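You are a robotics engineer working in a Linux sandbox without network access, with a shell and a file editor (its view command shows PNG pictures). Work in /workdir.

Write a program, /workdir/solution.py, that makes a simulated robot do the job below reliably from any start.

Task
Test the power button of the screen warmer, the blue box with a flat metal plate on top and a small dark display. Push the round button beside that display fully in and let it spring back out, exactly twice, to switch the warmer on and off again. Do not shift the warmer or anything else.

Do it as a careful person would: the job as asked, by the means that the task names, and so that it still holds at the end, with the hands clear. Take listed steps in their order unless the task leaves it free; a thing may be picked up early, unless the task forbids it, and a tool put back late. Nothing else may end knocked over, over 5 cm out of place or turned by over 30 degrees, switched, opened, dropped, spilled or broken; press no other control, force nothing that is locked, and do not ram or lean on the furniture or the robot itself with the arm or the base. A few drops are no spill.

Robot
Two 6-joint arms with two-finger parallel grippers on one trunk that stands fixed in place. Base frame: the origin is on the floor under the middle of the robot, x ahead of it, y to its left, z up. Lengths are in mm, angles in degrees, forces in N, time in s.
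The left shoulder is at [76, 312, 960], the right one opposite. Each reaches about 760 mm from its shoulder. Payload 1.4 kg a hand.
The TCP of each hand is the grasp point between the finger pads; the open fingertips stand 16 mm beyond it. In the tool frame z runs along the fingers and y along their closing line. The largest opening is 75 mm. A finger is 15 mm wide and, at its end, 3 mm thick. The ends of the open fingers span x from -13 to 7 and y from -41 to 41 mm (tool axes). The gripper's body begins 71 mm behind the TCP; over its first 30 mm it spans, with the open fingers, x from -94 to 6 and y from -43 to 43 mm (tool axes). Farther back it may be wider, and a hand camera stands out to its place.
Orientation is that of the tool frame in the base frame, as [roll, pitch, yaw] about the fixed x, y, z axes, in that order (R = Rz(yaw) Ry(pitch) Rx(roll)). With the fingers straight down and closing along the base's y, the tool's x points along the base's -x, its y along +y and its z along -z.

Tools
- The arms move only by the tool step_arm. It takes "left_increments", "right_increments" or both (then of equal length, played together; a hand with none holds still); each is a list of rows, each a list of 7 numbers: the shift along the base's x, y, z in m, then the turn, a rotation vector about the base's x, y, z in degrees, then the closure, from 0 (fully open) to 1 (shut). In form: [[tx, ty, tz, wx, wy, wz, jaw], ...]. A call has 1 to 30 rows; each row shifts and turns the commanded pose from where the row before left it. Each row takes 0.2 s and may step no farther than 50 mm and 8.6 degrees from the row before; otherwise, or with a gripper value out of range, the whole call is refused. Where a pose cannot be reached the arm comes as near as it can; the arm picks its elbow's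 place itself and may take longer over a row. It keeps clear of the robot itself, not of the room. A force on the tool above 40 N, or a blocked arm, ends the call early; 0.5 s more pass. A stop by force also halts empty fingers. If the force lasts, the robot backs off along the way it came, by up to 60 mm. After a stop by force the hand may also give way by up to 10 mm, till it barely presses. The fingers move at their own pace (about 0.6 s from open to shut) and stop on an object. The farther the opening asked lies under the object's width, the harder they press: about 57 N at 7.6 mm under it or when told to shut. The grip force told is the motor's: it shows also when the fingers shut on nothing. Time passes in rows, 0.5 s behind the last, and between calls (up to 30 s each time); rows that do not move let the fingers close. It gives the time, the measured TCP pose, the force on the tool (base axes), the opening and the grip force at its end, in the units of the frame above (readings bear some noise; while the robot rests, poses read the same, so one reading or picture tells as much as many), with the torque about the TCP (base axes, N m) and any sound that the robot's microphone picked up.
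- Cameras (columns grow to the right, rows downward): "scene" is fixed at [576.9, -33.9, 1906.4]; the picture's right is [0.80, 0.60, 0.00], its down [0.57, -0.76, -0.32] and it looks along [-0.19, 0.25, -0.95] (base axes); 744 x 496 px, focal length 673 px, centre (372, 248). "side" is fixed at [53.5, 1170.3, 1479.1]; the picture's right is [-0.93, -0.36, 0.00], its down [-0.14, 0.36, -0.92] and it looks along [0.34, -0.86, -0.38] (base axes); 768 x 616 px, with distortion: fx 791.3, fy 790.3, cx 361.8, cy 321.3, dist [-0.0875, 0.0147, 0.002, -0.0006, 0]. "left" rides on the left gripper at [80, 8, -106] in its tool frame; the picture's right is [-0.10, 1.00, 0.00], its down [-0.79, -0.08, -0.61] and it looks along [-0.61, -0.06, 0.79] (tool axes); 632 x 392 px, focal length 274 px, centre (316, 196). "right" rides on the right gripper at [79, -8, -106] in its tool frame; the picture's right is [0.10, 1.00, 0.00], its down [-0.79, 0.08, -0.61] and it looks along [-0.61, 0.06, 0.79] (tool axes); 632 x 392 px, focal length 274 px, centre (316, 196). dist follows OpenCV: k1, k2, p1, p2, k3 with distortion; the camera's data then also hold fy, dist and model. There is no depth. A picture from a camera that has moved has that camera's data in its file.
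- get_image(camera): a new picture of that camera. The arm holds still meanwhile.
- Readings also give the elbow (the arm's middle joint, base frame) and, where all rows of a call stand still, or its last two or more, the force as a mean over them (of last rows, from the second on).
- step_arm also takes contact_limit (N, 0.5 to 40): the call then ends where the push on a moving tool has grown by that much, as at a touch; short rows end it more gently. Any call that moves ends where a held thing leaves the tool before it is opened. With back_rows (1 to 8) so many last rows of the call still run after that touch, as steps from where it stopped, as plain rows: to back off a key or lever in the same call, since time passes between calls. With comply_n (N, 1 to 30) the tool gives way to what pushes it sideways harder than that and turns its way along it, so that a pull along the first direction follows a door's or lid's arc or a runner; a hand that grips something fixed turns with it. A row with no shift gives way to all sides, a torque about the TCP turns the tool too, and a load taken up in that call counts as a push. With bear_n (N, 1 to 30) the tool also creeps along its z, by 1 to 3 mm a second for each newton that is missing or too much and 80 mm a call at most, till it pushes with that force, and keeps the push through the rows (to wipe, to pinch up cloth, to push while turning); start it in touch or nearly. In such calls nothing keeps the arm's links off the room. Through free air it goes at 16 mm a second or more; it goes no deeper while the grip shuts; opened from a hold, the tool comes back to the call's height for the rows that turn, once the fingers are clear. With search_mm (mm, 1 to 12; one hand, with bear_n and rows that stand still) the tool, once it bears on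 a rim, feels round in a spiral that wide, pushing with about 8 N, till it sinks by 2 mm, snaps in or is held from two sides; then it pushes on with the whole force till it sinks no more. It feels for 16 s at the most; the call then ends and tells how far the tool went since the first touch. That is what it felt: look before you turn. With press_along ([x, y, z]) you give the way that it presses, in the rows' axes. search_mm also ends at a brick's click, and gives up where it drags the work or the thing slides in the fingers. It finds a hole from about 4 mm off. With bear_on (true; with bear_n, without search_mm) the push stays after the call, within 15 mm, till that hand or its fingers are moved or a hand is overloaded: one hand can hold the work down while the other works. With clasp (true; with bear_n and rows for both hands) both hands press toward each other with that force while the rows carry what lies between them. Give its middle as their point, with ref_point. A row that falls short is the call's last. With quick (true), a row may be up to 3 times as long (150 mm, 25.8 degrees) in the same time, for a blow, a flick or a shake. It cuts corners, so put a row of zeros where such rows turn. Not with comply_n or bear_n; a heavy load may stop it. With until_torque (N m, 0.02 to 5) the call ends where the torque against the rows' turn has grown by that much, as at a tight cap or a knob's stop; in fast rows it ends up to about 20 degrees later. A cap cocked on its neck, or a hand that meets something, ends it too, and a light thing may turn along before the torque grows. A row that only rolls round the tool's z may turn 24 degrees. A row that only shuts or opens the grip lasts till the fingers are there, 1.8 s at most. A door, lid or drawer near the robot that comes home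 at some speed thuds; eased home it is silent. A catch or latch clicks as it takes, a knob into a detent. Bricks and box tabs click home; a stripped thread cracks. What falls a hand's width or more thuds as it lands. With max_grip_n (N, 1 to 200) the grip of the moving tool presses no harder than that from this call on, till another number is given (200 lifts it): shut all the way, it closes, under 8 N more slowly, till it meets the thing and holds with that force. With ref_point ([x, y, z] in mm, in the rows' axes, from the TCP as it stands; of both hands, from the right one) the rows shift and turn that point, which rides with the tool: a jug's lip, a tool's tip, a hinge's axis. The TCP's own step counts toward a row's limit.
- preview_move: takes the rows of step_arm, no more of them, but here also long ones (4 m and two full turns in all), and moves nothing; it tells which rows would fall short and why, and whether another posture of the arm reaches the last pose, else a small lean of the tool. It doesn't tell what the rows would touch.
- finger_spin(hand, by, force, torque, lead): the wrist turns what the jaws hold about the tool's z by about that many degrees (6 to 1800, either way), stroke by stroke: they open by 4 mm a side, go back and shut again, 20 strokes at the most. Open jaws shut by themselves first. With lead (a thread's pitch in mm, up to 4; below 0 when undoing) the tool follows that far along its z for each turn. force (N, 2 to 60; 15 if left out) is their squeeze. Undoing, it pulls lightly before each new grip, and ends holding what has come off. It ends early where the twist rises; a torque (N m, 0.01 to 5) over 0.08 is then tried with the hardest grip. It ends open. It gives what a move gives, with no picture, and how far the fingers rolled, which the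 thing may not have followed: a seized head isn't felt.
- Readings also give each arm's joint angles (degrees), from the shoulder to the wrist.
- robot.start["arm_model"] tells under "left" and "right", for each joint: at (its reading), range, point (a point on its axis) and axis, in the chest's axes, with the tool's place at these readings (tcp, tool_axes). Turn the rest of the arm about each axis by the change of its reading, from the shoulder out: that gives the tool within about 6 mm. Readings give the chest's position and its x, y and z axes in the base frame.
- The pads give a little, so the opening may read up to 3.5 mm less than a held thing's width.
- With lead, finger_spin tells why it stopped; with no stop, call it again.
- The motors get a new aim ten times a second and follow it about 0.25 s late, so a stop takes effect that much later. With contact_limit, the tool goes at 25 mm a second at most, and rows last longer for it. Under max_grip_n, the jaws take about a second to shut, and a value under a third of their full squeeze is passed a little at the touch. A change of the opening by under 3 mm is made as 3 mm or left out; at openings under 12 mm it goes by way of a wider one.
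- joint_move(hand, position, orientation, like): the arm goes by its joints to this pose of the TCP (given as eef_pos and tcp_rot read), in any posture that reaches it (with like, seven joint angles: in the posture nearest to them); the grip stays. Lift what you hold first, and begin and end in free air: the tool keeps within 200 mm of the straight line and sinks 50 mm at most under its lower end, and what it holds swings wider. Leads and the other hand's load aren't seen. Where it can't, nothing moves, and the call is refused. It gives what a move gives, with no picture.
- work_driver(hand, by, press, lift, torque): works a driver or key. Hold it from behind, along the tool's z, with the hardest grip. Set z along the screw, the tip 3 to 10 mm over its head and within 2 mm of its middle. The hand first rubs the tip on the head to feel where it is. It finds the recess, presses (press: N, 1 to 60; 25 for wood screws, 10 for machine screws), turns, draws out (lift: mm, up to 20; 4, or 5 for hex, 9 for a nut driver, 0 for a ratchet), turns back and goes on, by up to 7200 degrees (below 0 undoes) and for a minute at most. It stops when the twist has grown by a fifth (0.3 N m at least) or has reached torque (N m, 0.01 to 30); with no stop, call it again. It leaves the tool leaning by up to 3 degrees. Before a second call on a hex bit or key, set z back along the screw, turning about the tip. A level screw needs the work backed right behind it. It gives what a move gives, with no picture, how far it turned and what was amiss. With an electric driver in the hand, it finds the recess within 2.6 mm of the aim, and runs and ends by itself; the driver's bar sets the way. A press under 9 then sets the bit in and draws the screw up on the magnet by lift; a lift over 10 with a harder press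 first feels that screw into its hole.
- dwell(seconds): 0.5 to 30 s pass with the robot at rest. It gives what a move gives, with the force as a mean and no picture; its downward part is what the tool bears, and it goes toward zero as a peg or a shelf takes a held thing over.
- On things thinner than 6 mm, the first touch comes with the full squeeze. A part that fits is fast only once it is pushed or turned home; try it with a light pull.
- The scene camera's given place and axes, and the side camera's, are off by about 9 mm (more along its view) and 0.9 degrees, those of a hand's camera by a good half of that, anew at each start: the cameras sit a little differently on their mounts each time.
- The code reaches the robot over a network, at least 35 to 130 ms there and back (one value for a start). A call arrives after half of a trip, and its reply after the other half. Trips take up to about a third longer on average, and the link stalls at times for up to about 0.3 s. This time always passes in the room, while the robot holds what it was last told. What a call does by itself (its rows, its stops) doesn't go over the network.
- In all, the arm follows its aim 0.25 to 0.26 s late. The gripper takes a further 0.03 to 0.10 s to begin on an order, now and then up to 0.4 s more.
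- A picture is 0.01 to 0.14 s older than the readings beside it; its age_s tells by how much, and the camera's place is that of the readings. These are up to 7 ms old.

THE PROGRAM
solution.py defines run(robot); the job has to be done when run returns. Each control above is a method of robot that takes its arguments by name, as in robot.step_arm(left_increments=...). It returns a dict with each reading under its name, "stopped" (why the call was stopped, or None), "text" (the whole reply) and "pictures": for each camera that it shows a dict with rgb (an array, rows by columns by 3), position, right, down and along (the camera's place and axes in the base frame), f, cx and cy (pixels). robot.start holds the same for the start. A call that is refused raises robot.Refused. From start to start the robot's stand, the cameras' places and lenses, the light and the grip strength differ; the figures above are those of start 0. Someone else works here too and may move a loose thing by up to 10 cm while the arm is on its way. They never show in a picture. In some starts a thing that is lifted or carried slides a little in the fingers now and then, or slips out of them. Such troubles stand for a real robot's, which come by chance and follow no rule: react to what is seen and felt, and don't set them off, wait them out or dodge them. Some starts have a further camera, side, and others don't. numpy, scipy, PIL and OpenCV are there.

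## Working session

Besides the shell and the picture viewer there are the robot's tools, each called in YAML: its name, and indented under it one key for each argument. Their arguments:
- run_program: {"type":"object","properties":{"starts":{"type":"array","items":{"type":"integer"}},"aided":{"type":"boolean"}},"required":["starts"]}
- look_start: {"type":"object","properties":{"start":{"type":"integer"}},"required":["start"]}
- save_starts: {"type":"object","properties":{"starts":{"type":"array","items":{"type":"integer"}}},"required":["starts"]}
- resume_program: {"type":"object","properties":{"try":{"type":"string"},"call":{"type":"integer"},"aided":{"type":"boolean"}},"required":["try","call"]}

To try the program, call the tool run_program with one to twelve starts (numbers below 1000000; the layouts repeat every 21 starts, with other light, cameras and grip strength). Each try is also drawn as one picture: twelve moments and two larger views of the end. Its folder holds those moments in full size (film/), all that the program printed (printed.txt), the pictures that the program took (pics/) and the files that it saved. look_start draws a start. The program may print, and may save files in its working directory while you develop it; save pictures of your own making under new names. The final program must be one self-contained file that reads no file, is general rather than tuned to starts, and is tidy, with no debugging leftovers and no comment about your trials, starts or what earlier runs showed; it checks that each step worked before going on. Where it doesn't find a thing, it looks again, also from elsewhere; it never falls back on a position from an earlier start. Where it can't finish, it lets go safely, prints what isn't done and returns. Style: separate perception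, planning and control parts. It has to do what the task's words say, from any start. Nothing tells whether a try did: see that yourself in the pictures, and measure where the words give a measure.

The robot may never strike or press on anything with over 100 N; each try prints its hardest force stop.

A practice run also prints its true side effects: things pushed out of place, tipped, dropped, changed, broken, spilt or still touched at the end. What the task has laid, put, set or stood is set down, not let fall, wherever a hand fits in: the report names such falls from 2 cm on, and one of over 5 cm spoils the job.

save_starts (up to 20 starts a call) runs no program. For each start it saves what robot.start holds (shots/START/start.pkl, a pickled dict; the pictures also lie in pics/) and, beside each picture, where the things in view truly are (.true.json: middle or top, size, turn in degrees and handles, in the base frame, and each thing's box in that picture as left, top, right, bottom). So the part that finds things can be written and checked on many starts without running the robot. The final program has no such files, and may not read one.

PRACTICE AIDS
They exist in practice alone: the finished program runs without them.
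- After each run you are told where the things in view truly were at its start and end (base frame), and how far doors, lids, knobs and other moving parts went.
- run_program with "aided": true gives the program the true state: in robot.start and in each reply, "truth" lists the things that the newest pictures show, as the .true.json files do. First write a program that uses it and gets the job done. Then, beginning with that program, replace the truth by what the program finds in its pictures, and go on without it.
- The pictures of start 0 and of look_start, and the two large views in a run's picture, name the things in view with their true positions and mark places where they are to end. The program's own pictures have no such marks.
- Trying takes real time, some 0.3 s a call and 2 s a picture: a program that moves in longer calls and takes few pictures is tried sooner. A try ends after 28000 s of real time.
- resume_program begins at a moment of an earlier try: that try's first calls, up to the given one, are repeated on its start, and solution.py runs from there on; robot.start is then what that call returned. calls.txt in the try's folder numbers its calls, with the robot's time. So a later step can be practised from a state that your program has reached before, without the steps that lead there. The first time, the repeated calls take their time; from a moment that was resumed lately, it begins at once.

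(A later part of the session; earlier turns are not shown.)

View /workdir/pics/sides0.png

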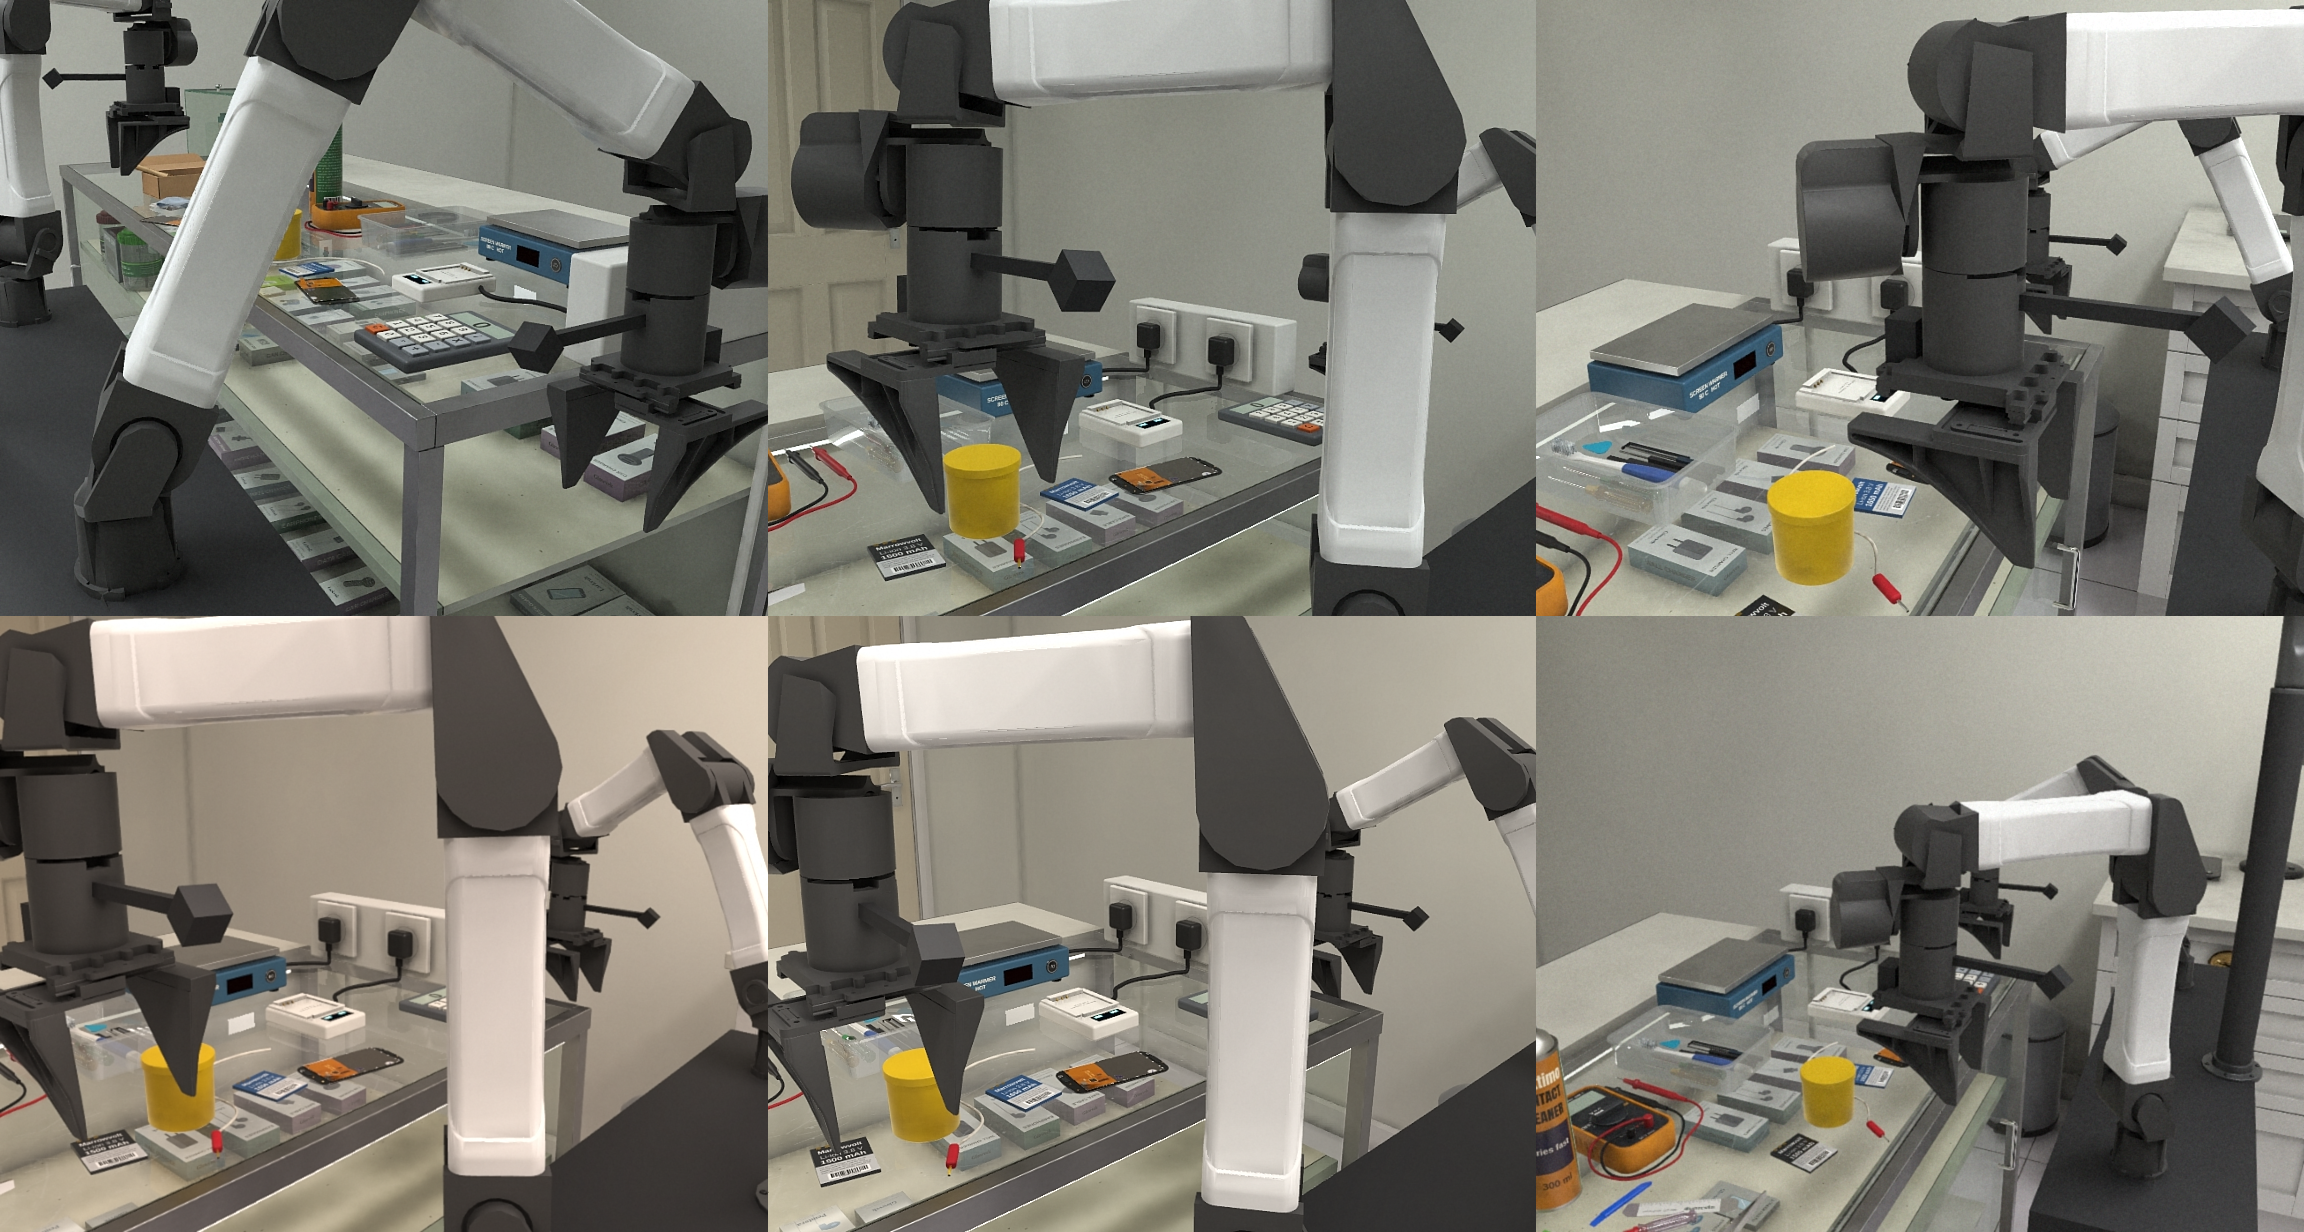

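View /workdir/pics/z1.png

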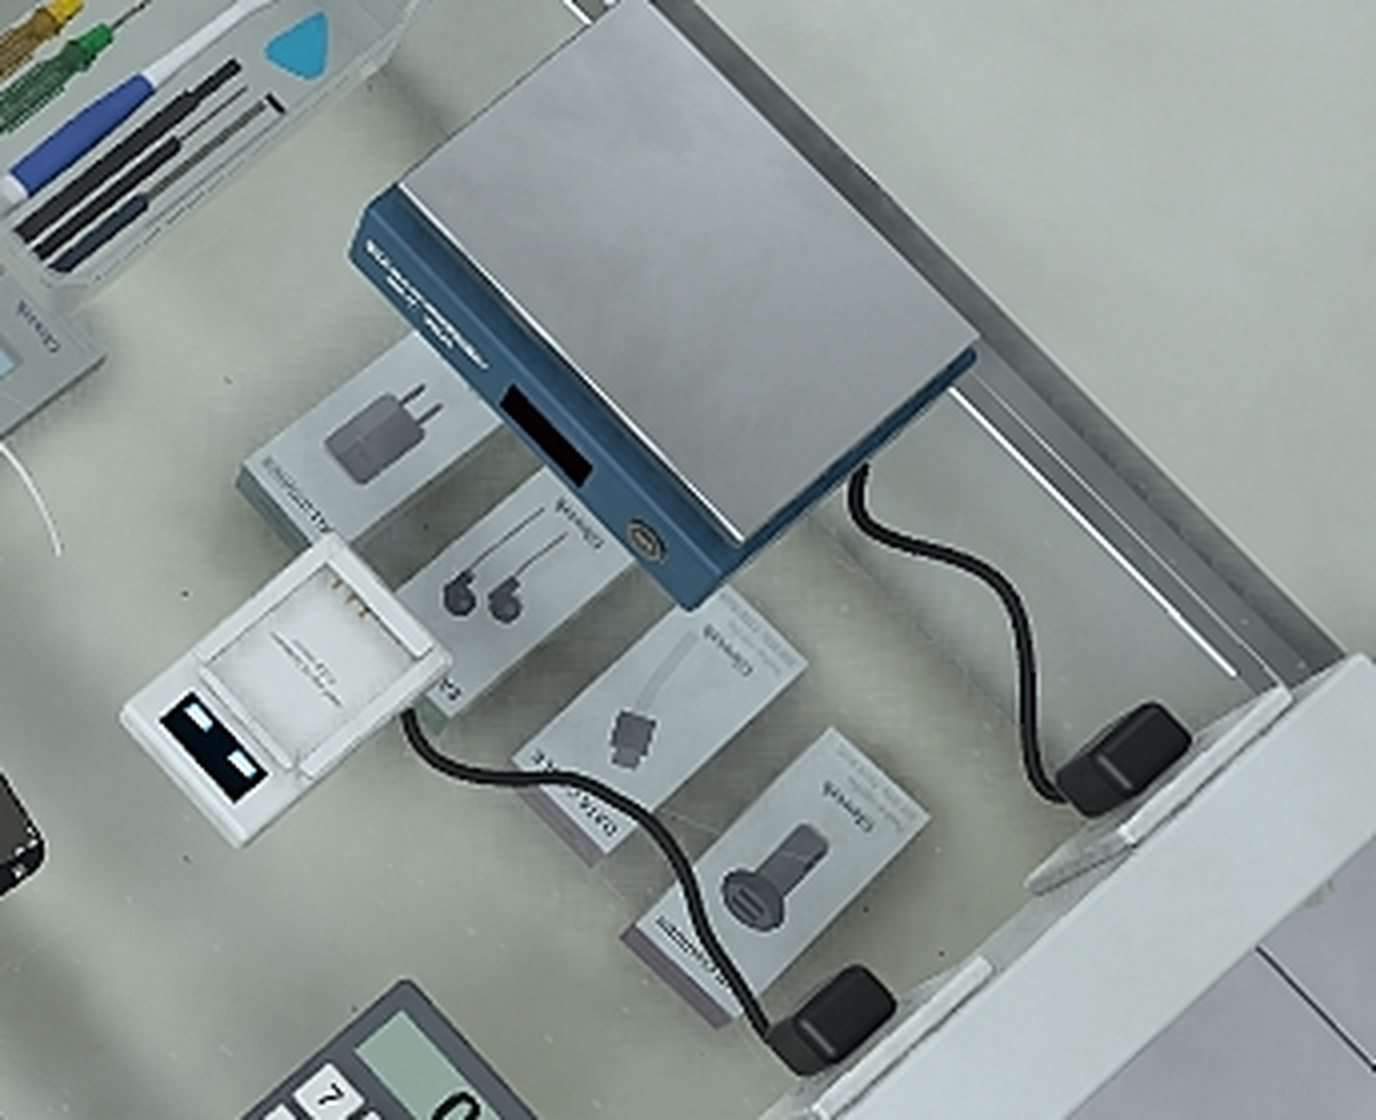

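```bash
cd /workdir; cat > solution.py <<'E'
import numpy as np, pickle
from scipy.spatial.transform import Rotation as Rot

def pose(r, h):
    return np.array(r[h+'_eef_pos'], float), Rot.from_euler('xyz', r[h+'_tcp_rot'], degrees=True)

def toolrot(pitch, yaw, roll=0):
    return Rot.from_euler('z', yaw, degrees=True)*Rot.from_euler('y', -pitch, degrees=True)*Rot.from_euler('xyz',[180,0,180],degrees=True)*Rot.from_euler('z', roll, degrees=True)

class Arm:
    def __init__(s, robot, h):
        s.robot, s.h = robot, h
        s.p, s.R = pose(robot.start, h); s.r = robot.start
    def go(s, p, R=None, jaw=1, step=25, **kw):
        R = s.R if R is None else R
        d = np.array(p, float)-s.p; w = (R*s.R.inv()).as_rotvec(degrees=True)
        n = int(max(1, np.ceil(np.linalg.norm(d)/step), np.ceil(np.linalg.norm(w)/5)))
        rows = [[*(d/n/1000), *(w/n), jaw]]*n + [[0,0,0,0,0,0,jaw]]*2
        for i in range(0, len(rows), 30):
            s.r = s.robot.step_arm(**{s.h+'_increments': rows[i:i+30]}, **kw)
        s.p, s.R = np.array(p, float), R
        q, Q = pose(s.r, s.h)
        print(s.h, 'cmd', s.p.round(1), 'err', (q-s.p).round(1), (Q*s.R.inv()).as_rotvec(degrees=True).round(1), 'F', s.r[s.h+'_force'], s.r['stopped'], s.r[s.h+'_joint angles'], list(s.r.get('pictures', {})))
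        return s.r

def run(robot):
    B = np.array([t for t in robot.start['truth'] if t['name']=='button'][0]['centre'], float)
    L, Rr = Arm(robot,'left'), Arm(robot,'right')
    log = []
    def shot(c):
        r = robot.get_image(camera=c); log.append(r); return r
    r = L.go(L.p+[0,0,50]); print(r['text'])
    R = toolrot(45, -10)
    L.go(B+[-220,40,150], R, step=35)
    r = shot('left'); print(r['text']); print(r.keys())
    L.go(B+[-150,25,70], R); shot('left')
    L.go(B+[-90,15,40], R); shot('left')
    L.go(B+[-60,10,25], R); shot('left'); shot('scene')
    if 'side' in robot.start['pictures']: shot('side')
    Rr.go(Rr.p+[0,0,220])
    Rr.go(B+[-90,-190,170], toolrot(25,90)); shot('right')
    Rr.go(B+[-90,-110,70], toolrot(35,80)); shot('right')
    pickle.dump(log, open('log.pkl','wb'))
E
```

```text
(no output)
```

run_program:
  starts: [0]
  aided: true

```text
start 0: the program ran to its end; ended at 16 s after 16 calls; force stops 0; side effects: none; picture: runs/003_start0/film.png
truly, at the start (base frame, mm): button middle [670.0, 82.0, 928.0], slid to -0.0 (shut 0.0, open 2.0); red lead plug middle [352.0, 419.0, 904.0], turned -125.0 degrees; pot lid middle [425.0, 405.0, 961.0], turned -90.0 degrees; times key middle [409.0, -71.0, 915.0], slid to -0.0 (shut 0.0, open 2.0); minus key middle [385.0, -71.0, 915.0], slid to -0.0 (shut 0.0, open 2.0); phone battery middle [415.0, 488.0, 902.0], turned -102.0 degrees; divide key middle [433.0, -71.0, 915.0], slid to -0.0 (shut 0.0, open 2.0); plus key middle [361.0, -71.0, 915.0], slid to -0.0 (shut 0.0, open 2.0); yellow pot middle [425.0, 405.0, 931.0], turned -90.0 degrees; 6 key middle [409.0, -47.0, 915.0], slid to -0.0 (shut 0.0, open 2.0); 3 key middle [385.0, -47.0,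 915.0], slid to -0.0 (shut 0.0, open 2.0); 9 key middle [433.0, -47.0, 915.0], slid to -0.0 (shut 0.0, open 2.0); equals key middle [361.0, -47.0, 915.0], slid to -0.0 (shut 0.0, open 2.0); calculator middle [415.0, -35.0, 907.0], turned -90.0 degrees; tweezer arm middle [413.0, 626.0, 904.0], turned to -0.0 degrees (shut 0.0, open 4.0); curved tweezers middle [419.0, 630.0, 905.0], turned 88.0 degrees
truly, at the end (base frame, mm): button middle [670.0, 82.0, 928.0], slid to -0.0 (shut 0.0, open 2.0); charger pins middle [570.0, 140.0, 922.0], slid to -0.0 (shut 0.0, open 3.0); battery charger middle [530.0, 130.0, 913.0], turned -90.0 degrees; battery charger cord middle [582.0, -8.0, 906.0]; divide key middle [433.0, -71.0, 915.0], slid to -0.0 (shut 0.0, open 2.0); times key middle [409.0, -71.0, 915.0], slid to -0.0 (shut 0.0, open 2.0); minus key middle [385.0, -71.0, 915.0], slid to -0.0 (shut 0.0, open 2.0); battery charger plug middle [580.0, -106.0, 958.0], turned -180.0 degrees; screen warmer middle [740.0, 150.0, 932.0], turned -90.0 degrees; 9 key middle [433.0, -47.0, 915.0], slid to -0.0 (shut 0.0, open 2.0); 6 key middle [409.0, -47.0, 915.0], slid to -0.0 (shut 0.0, open 2.0); plus key middle [361.0, -71.0, 915.0], slid to -0.0 (shut 0.0, open 2.0); 3 key middle [385.0, -47.0, 915.0], slid to -0.0 (shut 0.0, open 2.0); calculator middle [415.0, -35.0, 907.0], turned -90.0 degrees; 8 key middle [433.0, -23.0, 915.0], slid to -0.0 (shut 0.0, open 2.0); equals key middle [361.0, -47.0, 915.0], slid to -0.0 (shut 0.0, open 2.0)
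truly, parts that move: button slides from 0 (shut) to 2 (open) mm: -0 at the start, -0 to -0 on the way, -0 at the end; times key slides from 0 (shut) to 2 (open) mm: -0 at the start, -0 to -0 on the way, -0 at the end; minus key slides from 0 (shut) to 2 (open) mm: -0 at the start, -0 to -0 on the way, -0 at the end; divide key slides from 0 (shut) to 2 (open) mm: -0 at the start, -0 to -0 on the way, -0 at the end; plus key slides from 0 (shut) to 2 (open) mm: -0 at the start, -0 to -0 on the way, -0 at the end; 6 key slides from 0 (shut) to 2 (open) mm: -0 at the start, -0 to -0 on the way, -0 at the end; 3 key slides from 0 (shut) to 2 (open) mm: -0 at the start, -0 to -0 on the way, -0 at the end; 9 key slides from 0 (shut) to 2 (open) mm: -0 at the start, -0 to -0 on the way, -0 at the end
left cmd [ 234.6  460.4 1085.4] err [  0.2  -0.1 -50. ] [0. 0. 0.] F [1.1, -0.3, 0.2] None [-36.2, 1.2, 0.0, 90.8, 88.3, 90.3, -35.6] []
time_s: 1.3
left_eef_pos: [234.8, 460.3, 1035.4]
left_tcp_rot: [179.9, -0.4, -179.5]
left_force: [1.1, -0.3, 0.2]
left_moment: [0.01, 0.02, -0.04]
left_gripper_width: 0.0
left_grasp_force: 44.4
left_joint angles: [-36.2, 1.2, 0.0, 90.8, 88.3, 90.3, -35.6]
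left_elbow: [81.0, 315.0, 1224.1]
left hand out of reach, approached as far as the arm can: row 1 (row 1: joint 4 at its end (1 is at the shoulder); short by 25.0 mm and 0.0 degrees)
right_eef_pos: [397.9, -297.2, 884.3]
right_tcp_rot: [179.6, 0.2, -179.5]
right_force: [-0.1, 0.1, 0.3]
right_moment: [0.02, -0.02, 0.02]
right_gripper_width: 75.0
right_grasp_force: 0.1
right_joint angles: [0.3, 26.8, 0.0, 93.3, 59.7, 89.6, -0.2]
right_elbow: [199.1, -299.0, 1196.1]
left joints allow a turn about the tool's z of: [10.0, 0.0]
chest position: [0.1, -0.0, 960.2]
chest axes: [[1.0, 0.0, 0.0], [0.0, 1.0, 0.0], [0.0, 0.0, 1.0]]
left cmd [ 450.  122. 1078.] err [ -3.8   2.6 -51.5] [ 0.4  0.7 -0.1] F [-1.7, 1.8, -1.3] None [28.0, 4.5, 0.0, 97.5, 35.2, 102.5, 12.8] []
taken
dict_keys(['stopped', 'text', 'taken', 'truth', 'pictures'])
left cmd [520. 107. 998.] err [ -4.9   1.  -50.4] [0.1 0.5 0.3] F [-4.1, 1.4, -0.4] None [25.6, 21.0, 0.0, 95.5, 20.2, 101.0, 11.5] []
left cmd [580.  97. 968.] err [ -4.4   0.8 -48.4] [0.  0.5 0.3] F [-5.6, 1.5, -0.5] None [23.5, 35.4, 0.0, 80.4, 20.6, 99.6, 10.0] []
left cmd [610.  92. 953.] err [ -1.1   0.2 -45.4] [-0.3 -0.4  0.4] F [-5.5, 2.8, -0.5] None [22.6, 43.2, 0.0, 70.6, 21.6, 99.0, 9.3] []
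right cmd [ 397.9 -297.5 1104.3] err [ -0.6   0.3 -93.6] [-0.1 -0.6  0.1] F [-4.2, -0.5, -1.7] None [0.3, 24.9, 0.0, 66.9, 87.4, 89.7, -0.2] []
right cmd [ 580. -108. 1098.] err [-113.5 -121.2  -90.8] [-10.9  10.8 -56.4] F [-11.4, -2.3, -6.9] None [9.0, 37.0, 0.0, 48.0, 86.7, 81.9, -22.9] []
right cmd [580. -28. 998.] err [-117.  -158.5  -44.6] [ -8.5  19.2 -56.9] F [-5.6, -13.6, 18.9] None [11.9, 27.9, 0.0, 75.6, 60.9, 78.7, -6.2] []
```

```bash
cd /workdir; ls -R runs/003_start0; cat runs/003_start0/calls.txt
```

```text
runs/003_start0:
calls.txt
film
film.png
log.pkl
pics
printed.txt
solution.py

runs/003_start0/film:
00_0s.png
01_0s.png
02_7s.png
03_7s.png
04_7s.png
05_10s.png
06_10s.png
07_16s.png
08_16s.png
09_16s.png
10_16s.png
11_16s.png

runs/003_start0/pics:
000_left.json
000_left.png
000_right.json
000_right.png
000_scene.json
000_scene.png
000_side.json
000_side.png
003_left.json
003_left.png
006_left.json
006_left.png
008_left.json
008_left.png
010_left.json
010_left.png
011_scene.json
011_scene.png
012_side.json
012_side.png
015_right.json
015_right.png
018_right.json
018_right.png
1 1.3 s step_arm
2 4.6 s step_arm
3 4.7 s get_image
4 6.6 s step_arm
5 6.6 s get_image
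6 8.2 s step_arm
7 8.2 s get_image
8 9.6 s step_arm
9 9.6 s get_image
10 9.7 s get_image
11 9.7 s get_image
12 11.4 s step_arm
13 13.6 s step_arm
14 13.8 s get_image
15 15.9 s step_arm
16 15.9 s get_image
```

View /workdir/runs/003_start0/film.png

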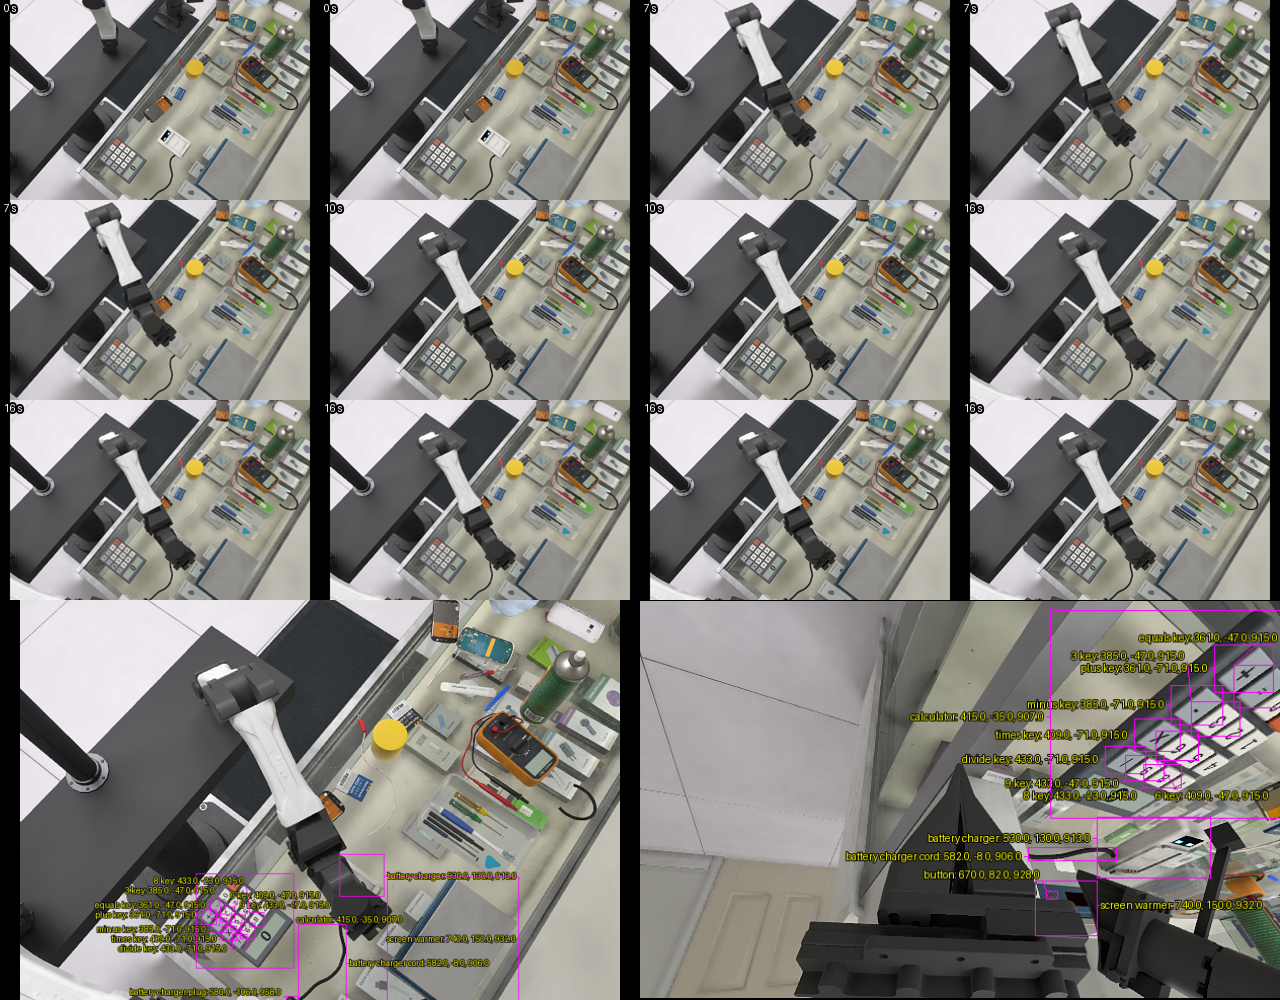

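```bash
cd /workdir; python3 -c "
from PIL import Image
d='runs/003_start0/pics/'
W=Image.new('RGB',(632*3,392*3))
for j,n in enumerate(['003_left','006_left','008_left','010_left','015_right','018_right']):
    W.paste(Image.open(d+n+'.png').rotate(180).resize((948,588),Image.LANCZOS),(948*(j%2),588*(j//2))) if j<4 else None
W.save('pics/a.png')
import pickle
log=pickle.load(open('runs/003_start0/log.pkl','rb'))
for t in log[-1]['truth']: print(t)
print(log[0]['taken'])
"
```

```text
{'name': 'button', 'centre': [670.0, 82.0, 928.0], 'handles': [[669.0, 82.0, 928.0]], 'moves': 'slides', 'axis': [1.0, 0.0, 0.0], 'now': -0.0, 'shut_open': [0.0, 2.0]}
{'name': 'charger pins', 'centre': [570.0, 140.0, 922.0], 'moves': 'slides', 'axis': [1.0, 0.0, 0.0], 'now': -0.0, 'shut_open': [0.0, 3.0]}
{'name': 'battery charger', 'centre': [530.0, 130.0, 913.0], 'size': [72.0, 112.0, 26.0], 'yaw': -90.0, 'tilt': 0, 'foot_top_z': [900.0, 926.0]}
{'name': 'battery charger cord', 'centre': [582.0, -8.0, 906.0], 'corners': [[581.0, -97.0, 907.0], [560.0, 94.0, 910.0], [560.0, 94.0, 910.0], [581.0, -97.0, 907.0]], 'top_z': 928.0}
{'name': 'divide key', 'centre': [433.0, -71.0, 915.0], 'handles': [[433.0, -71.0, 918.0]], 'moves': 'slides', 'axis': [0.0, 0.0, -1.0], 'now': -0.0, 'shut_open': [0.0, 2.0]}
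{'name': 'times key', 'centre': [409.0, -71.0, 915.0], 'handles': [[409.0, -71.0, 918.0]], 'moves': 'slides', 'axis': [0.0, 0.0, -1.0], 'now': -0.0, 'shut_open': [0.0, 2.0]}
{'name': 'minus key', 'centre': [385.0, -71.0, 915.0], 'handles': [[385.0, -71.0, 918.0]], 'moves': 'slides', 'axis': [0.0, 0.0, -1.0], 'now': -0.0, 'shut_open': [0.0, 2.0]}
{'name': 'battery charger plug', 'centre': [580.0, -106.0, 958.0], 'size': [36.0, 40.0, 43.0], 'yaw': -180.0, 'tilt': 90, 'foot_top_z': [938.0, 978.0]}
{'name': 'screen warmer', 'centre': [740.0, 150.0, 932.0], 'size': [200.0, 140.0, 64.0], 'yaw': -90.0, 'tilt': 0, 'foot_top_z': [900.0, 964.0]}
{'name': '9 key', 'centre': [433.0, -47.0, 915.0], 'handles': [[433.0, -47.0, 918.0]], 'moves': 'slides', 'axis': [0.0, 0.0, -1.0], 'now': -0.0, 'shut_open': [0.0, 2.0]}
{'name': '6 key', 'centre': [409.0, -47.0, 915.0], 'handles': [[409.0, -47.0, 918.0]], 'moves': 'slides', 'axis': [0.0, 0.0, -1.0], 'now': -0.0, 'shut_open': [0.0, 2.0]}
{'name': 'plus key', 'centre': [361.0, -71.0, 915.0], 'handles': [[361.0, -71.0, 918.0]], 'moves': 'slides', 'axis': [0.0, 0.0, -1.0], 'now': -0.0, 'shut_open': [0.0, 2.0]}
{'name': '3 key', 'centre': [385.0, -47.0, 915.0], 'handles': [[385.0, -47.0, 918.0]], 'moves': 'slides', 'axis': [0.0, 0.0, -1.0], 'now': -0.0, 'shut_open': [0.0, 2.0]}
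{'name': 'calculator', 'centre': [415.0, -35.0, 907.0], 'size': [104.0, 148.0, 14.0], 'yaw': -90.0, 'tilt': 0, 'foot_top_z': [900.0, 914.0]}
{'name': '8 key', 'centre': [433.0, -23.0, 915.0], 'handles': [[433.0, -23.0, 918.0]], 'moves': 'slides', 'axis': [0.0, 0.0, -1.0], 'now': -0.0, 'shut_open': [0.0, 2.0]}
{'name': 'equals key', 'centre': [361.0, -47.0, 915.0], 'handles': [[361.0, -47.0, 918.0]], 'moves': 'slides', 'axis': [0.0, 0.0, -1.0], 'now': -0.0, 'shut_open': [0.0, 2.0]}
```

View /workdir/pics/a.png

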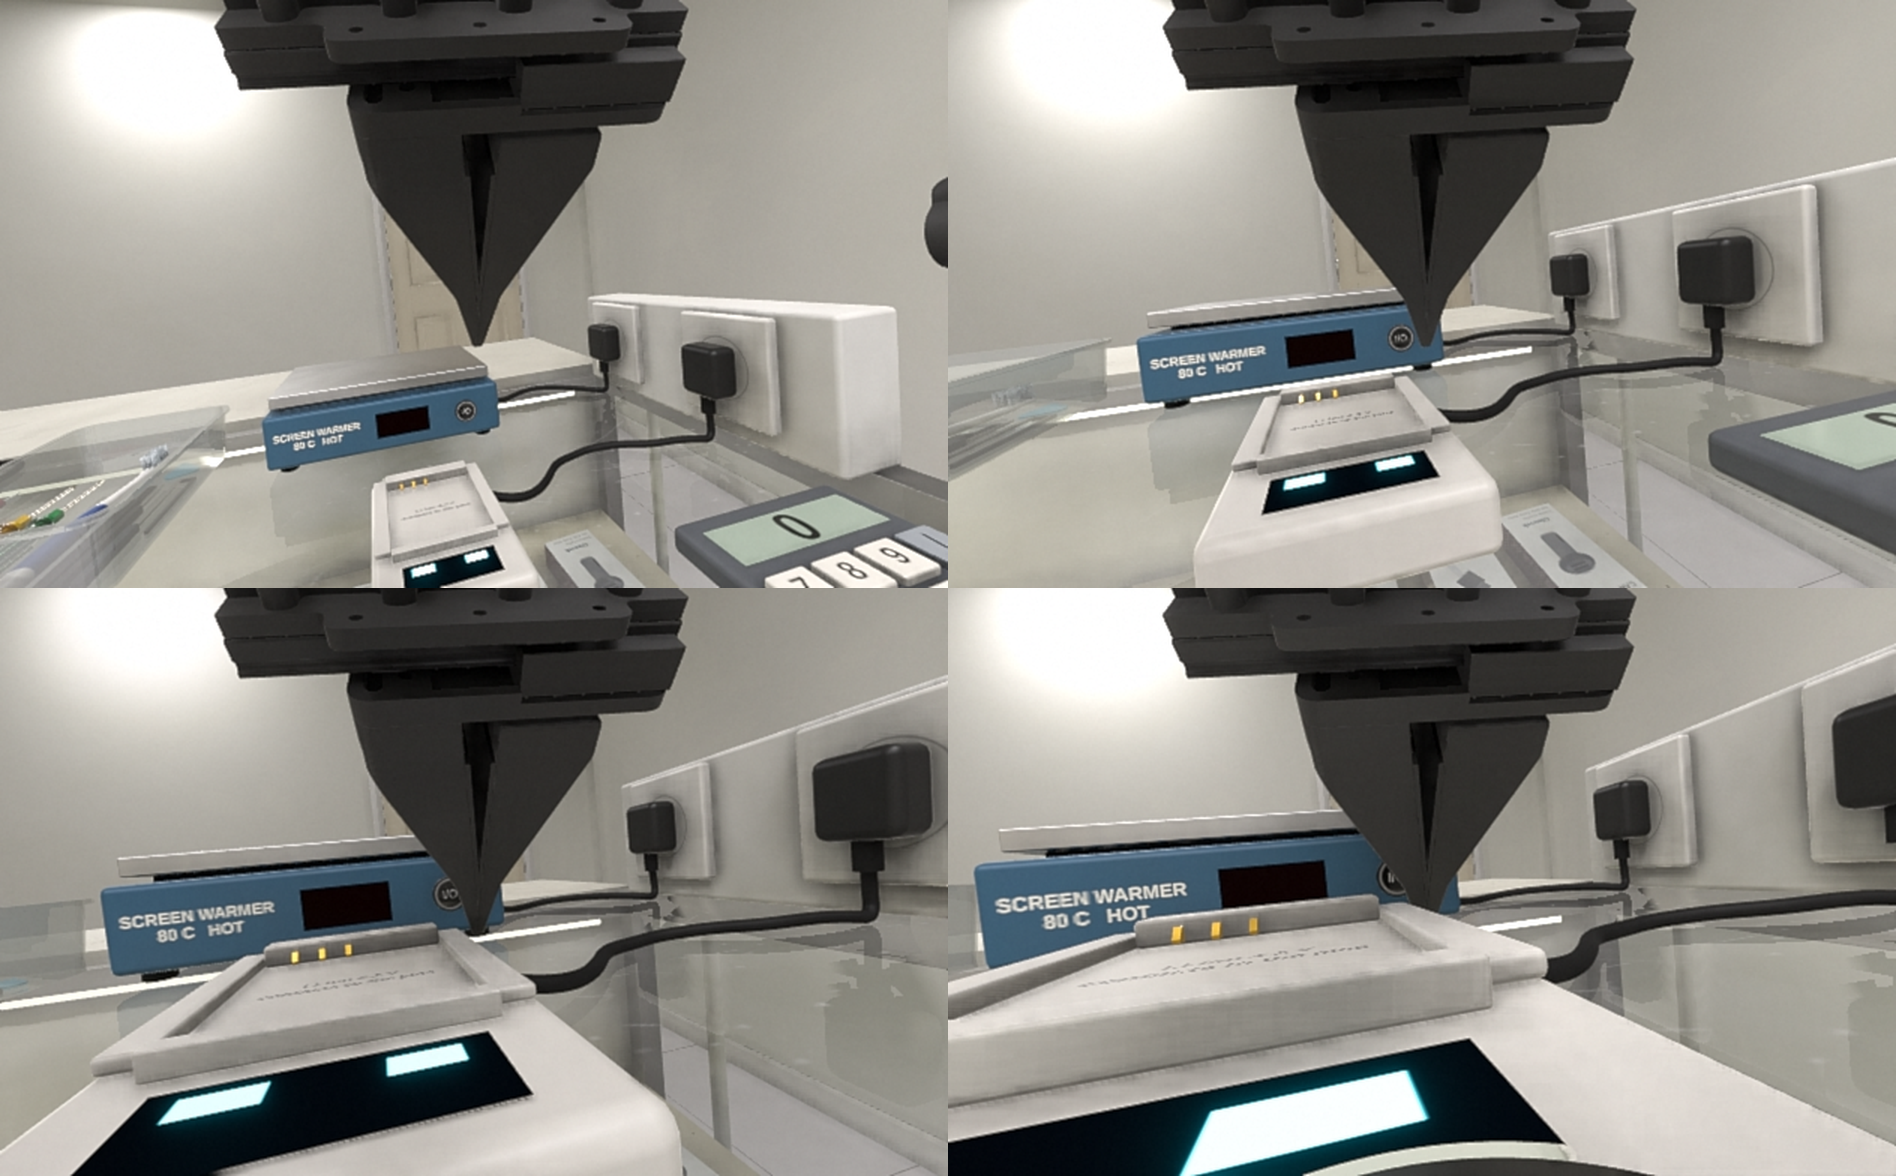

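View /workdir/runs/003_start0/pics/012_side.png

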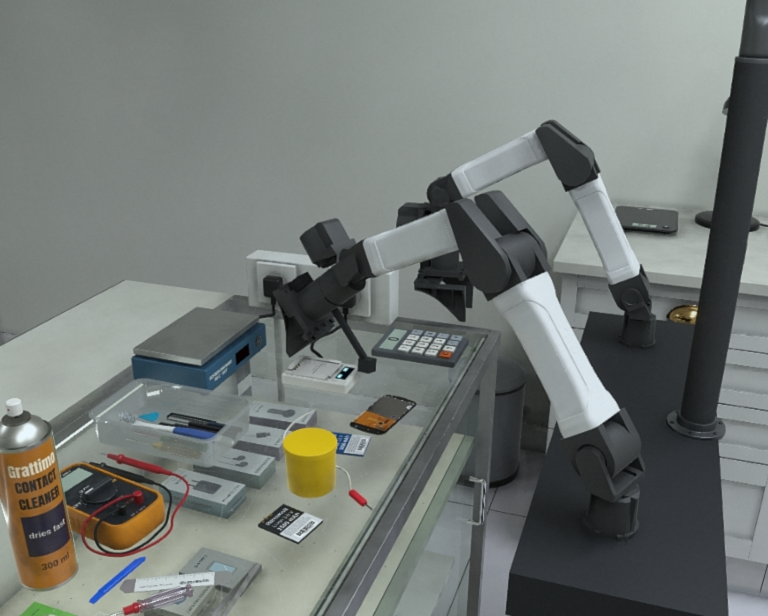

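```bash
cd /workdir; python3 -c "
from PIL import Image
d='runs/003_start0/pics/'
W=Image.new('RGB',(1800,1300))
W.paste(Image.open(d+'008_left.png').rotate(180).crop((55,160,355,270)).resize((1800,660),Image.BICUBIC),(0,0))
W.paste(Image.open(d+'003_left.png').rotate(180).crop((165,210,365,320)).resize((1200,660),Image.BICUBIC),(0,660))
W.paste(Image.open(d+'003_left.png').rotate(180).crop((300,195,340,239)).resize((600,660),Image.BICUBIC),(1200,660))
W.save('pics/a.png')
"; cat runs/003_start0/pics/00[368]_left.json
```

```text
{"position": [319.0, 156.2, 1047.4], "right": [0.2454, 0.9666, 0.0731], "down": [0.1207, -0.1053, 0.9871], "along": [0.9619, -0.2334, -0.1425], "f": 273.9, "cx": 316.0, "cy": 196.0, "age_s": 0.05}{"position": [387.6, 138.4, 967.8], "right": [0.2373, 0.969, 0.069], "down": [0.1172, -0.0991, 0.9881], "along": [0.9643, -0.2263, -0.1371], "f": 273.9, "cx": 316.0, "cy": 196.0, "age_s": 0.036}{"position": [447.8, 128.2, 939.9], "right": [0.2365, 0.9692, 0.0685], "down": [0.1165, -0.0983, 0.9883], "along": [0.9646, -0.2258, -0.1362], "f": 273.9, "cx": 316.0, "cy": 196.0, "age_s": 0.046}
```

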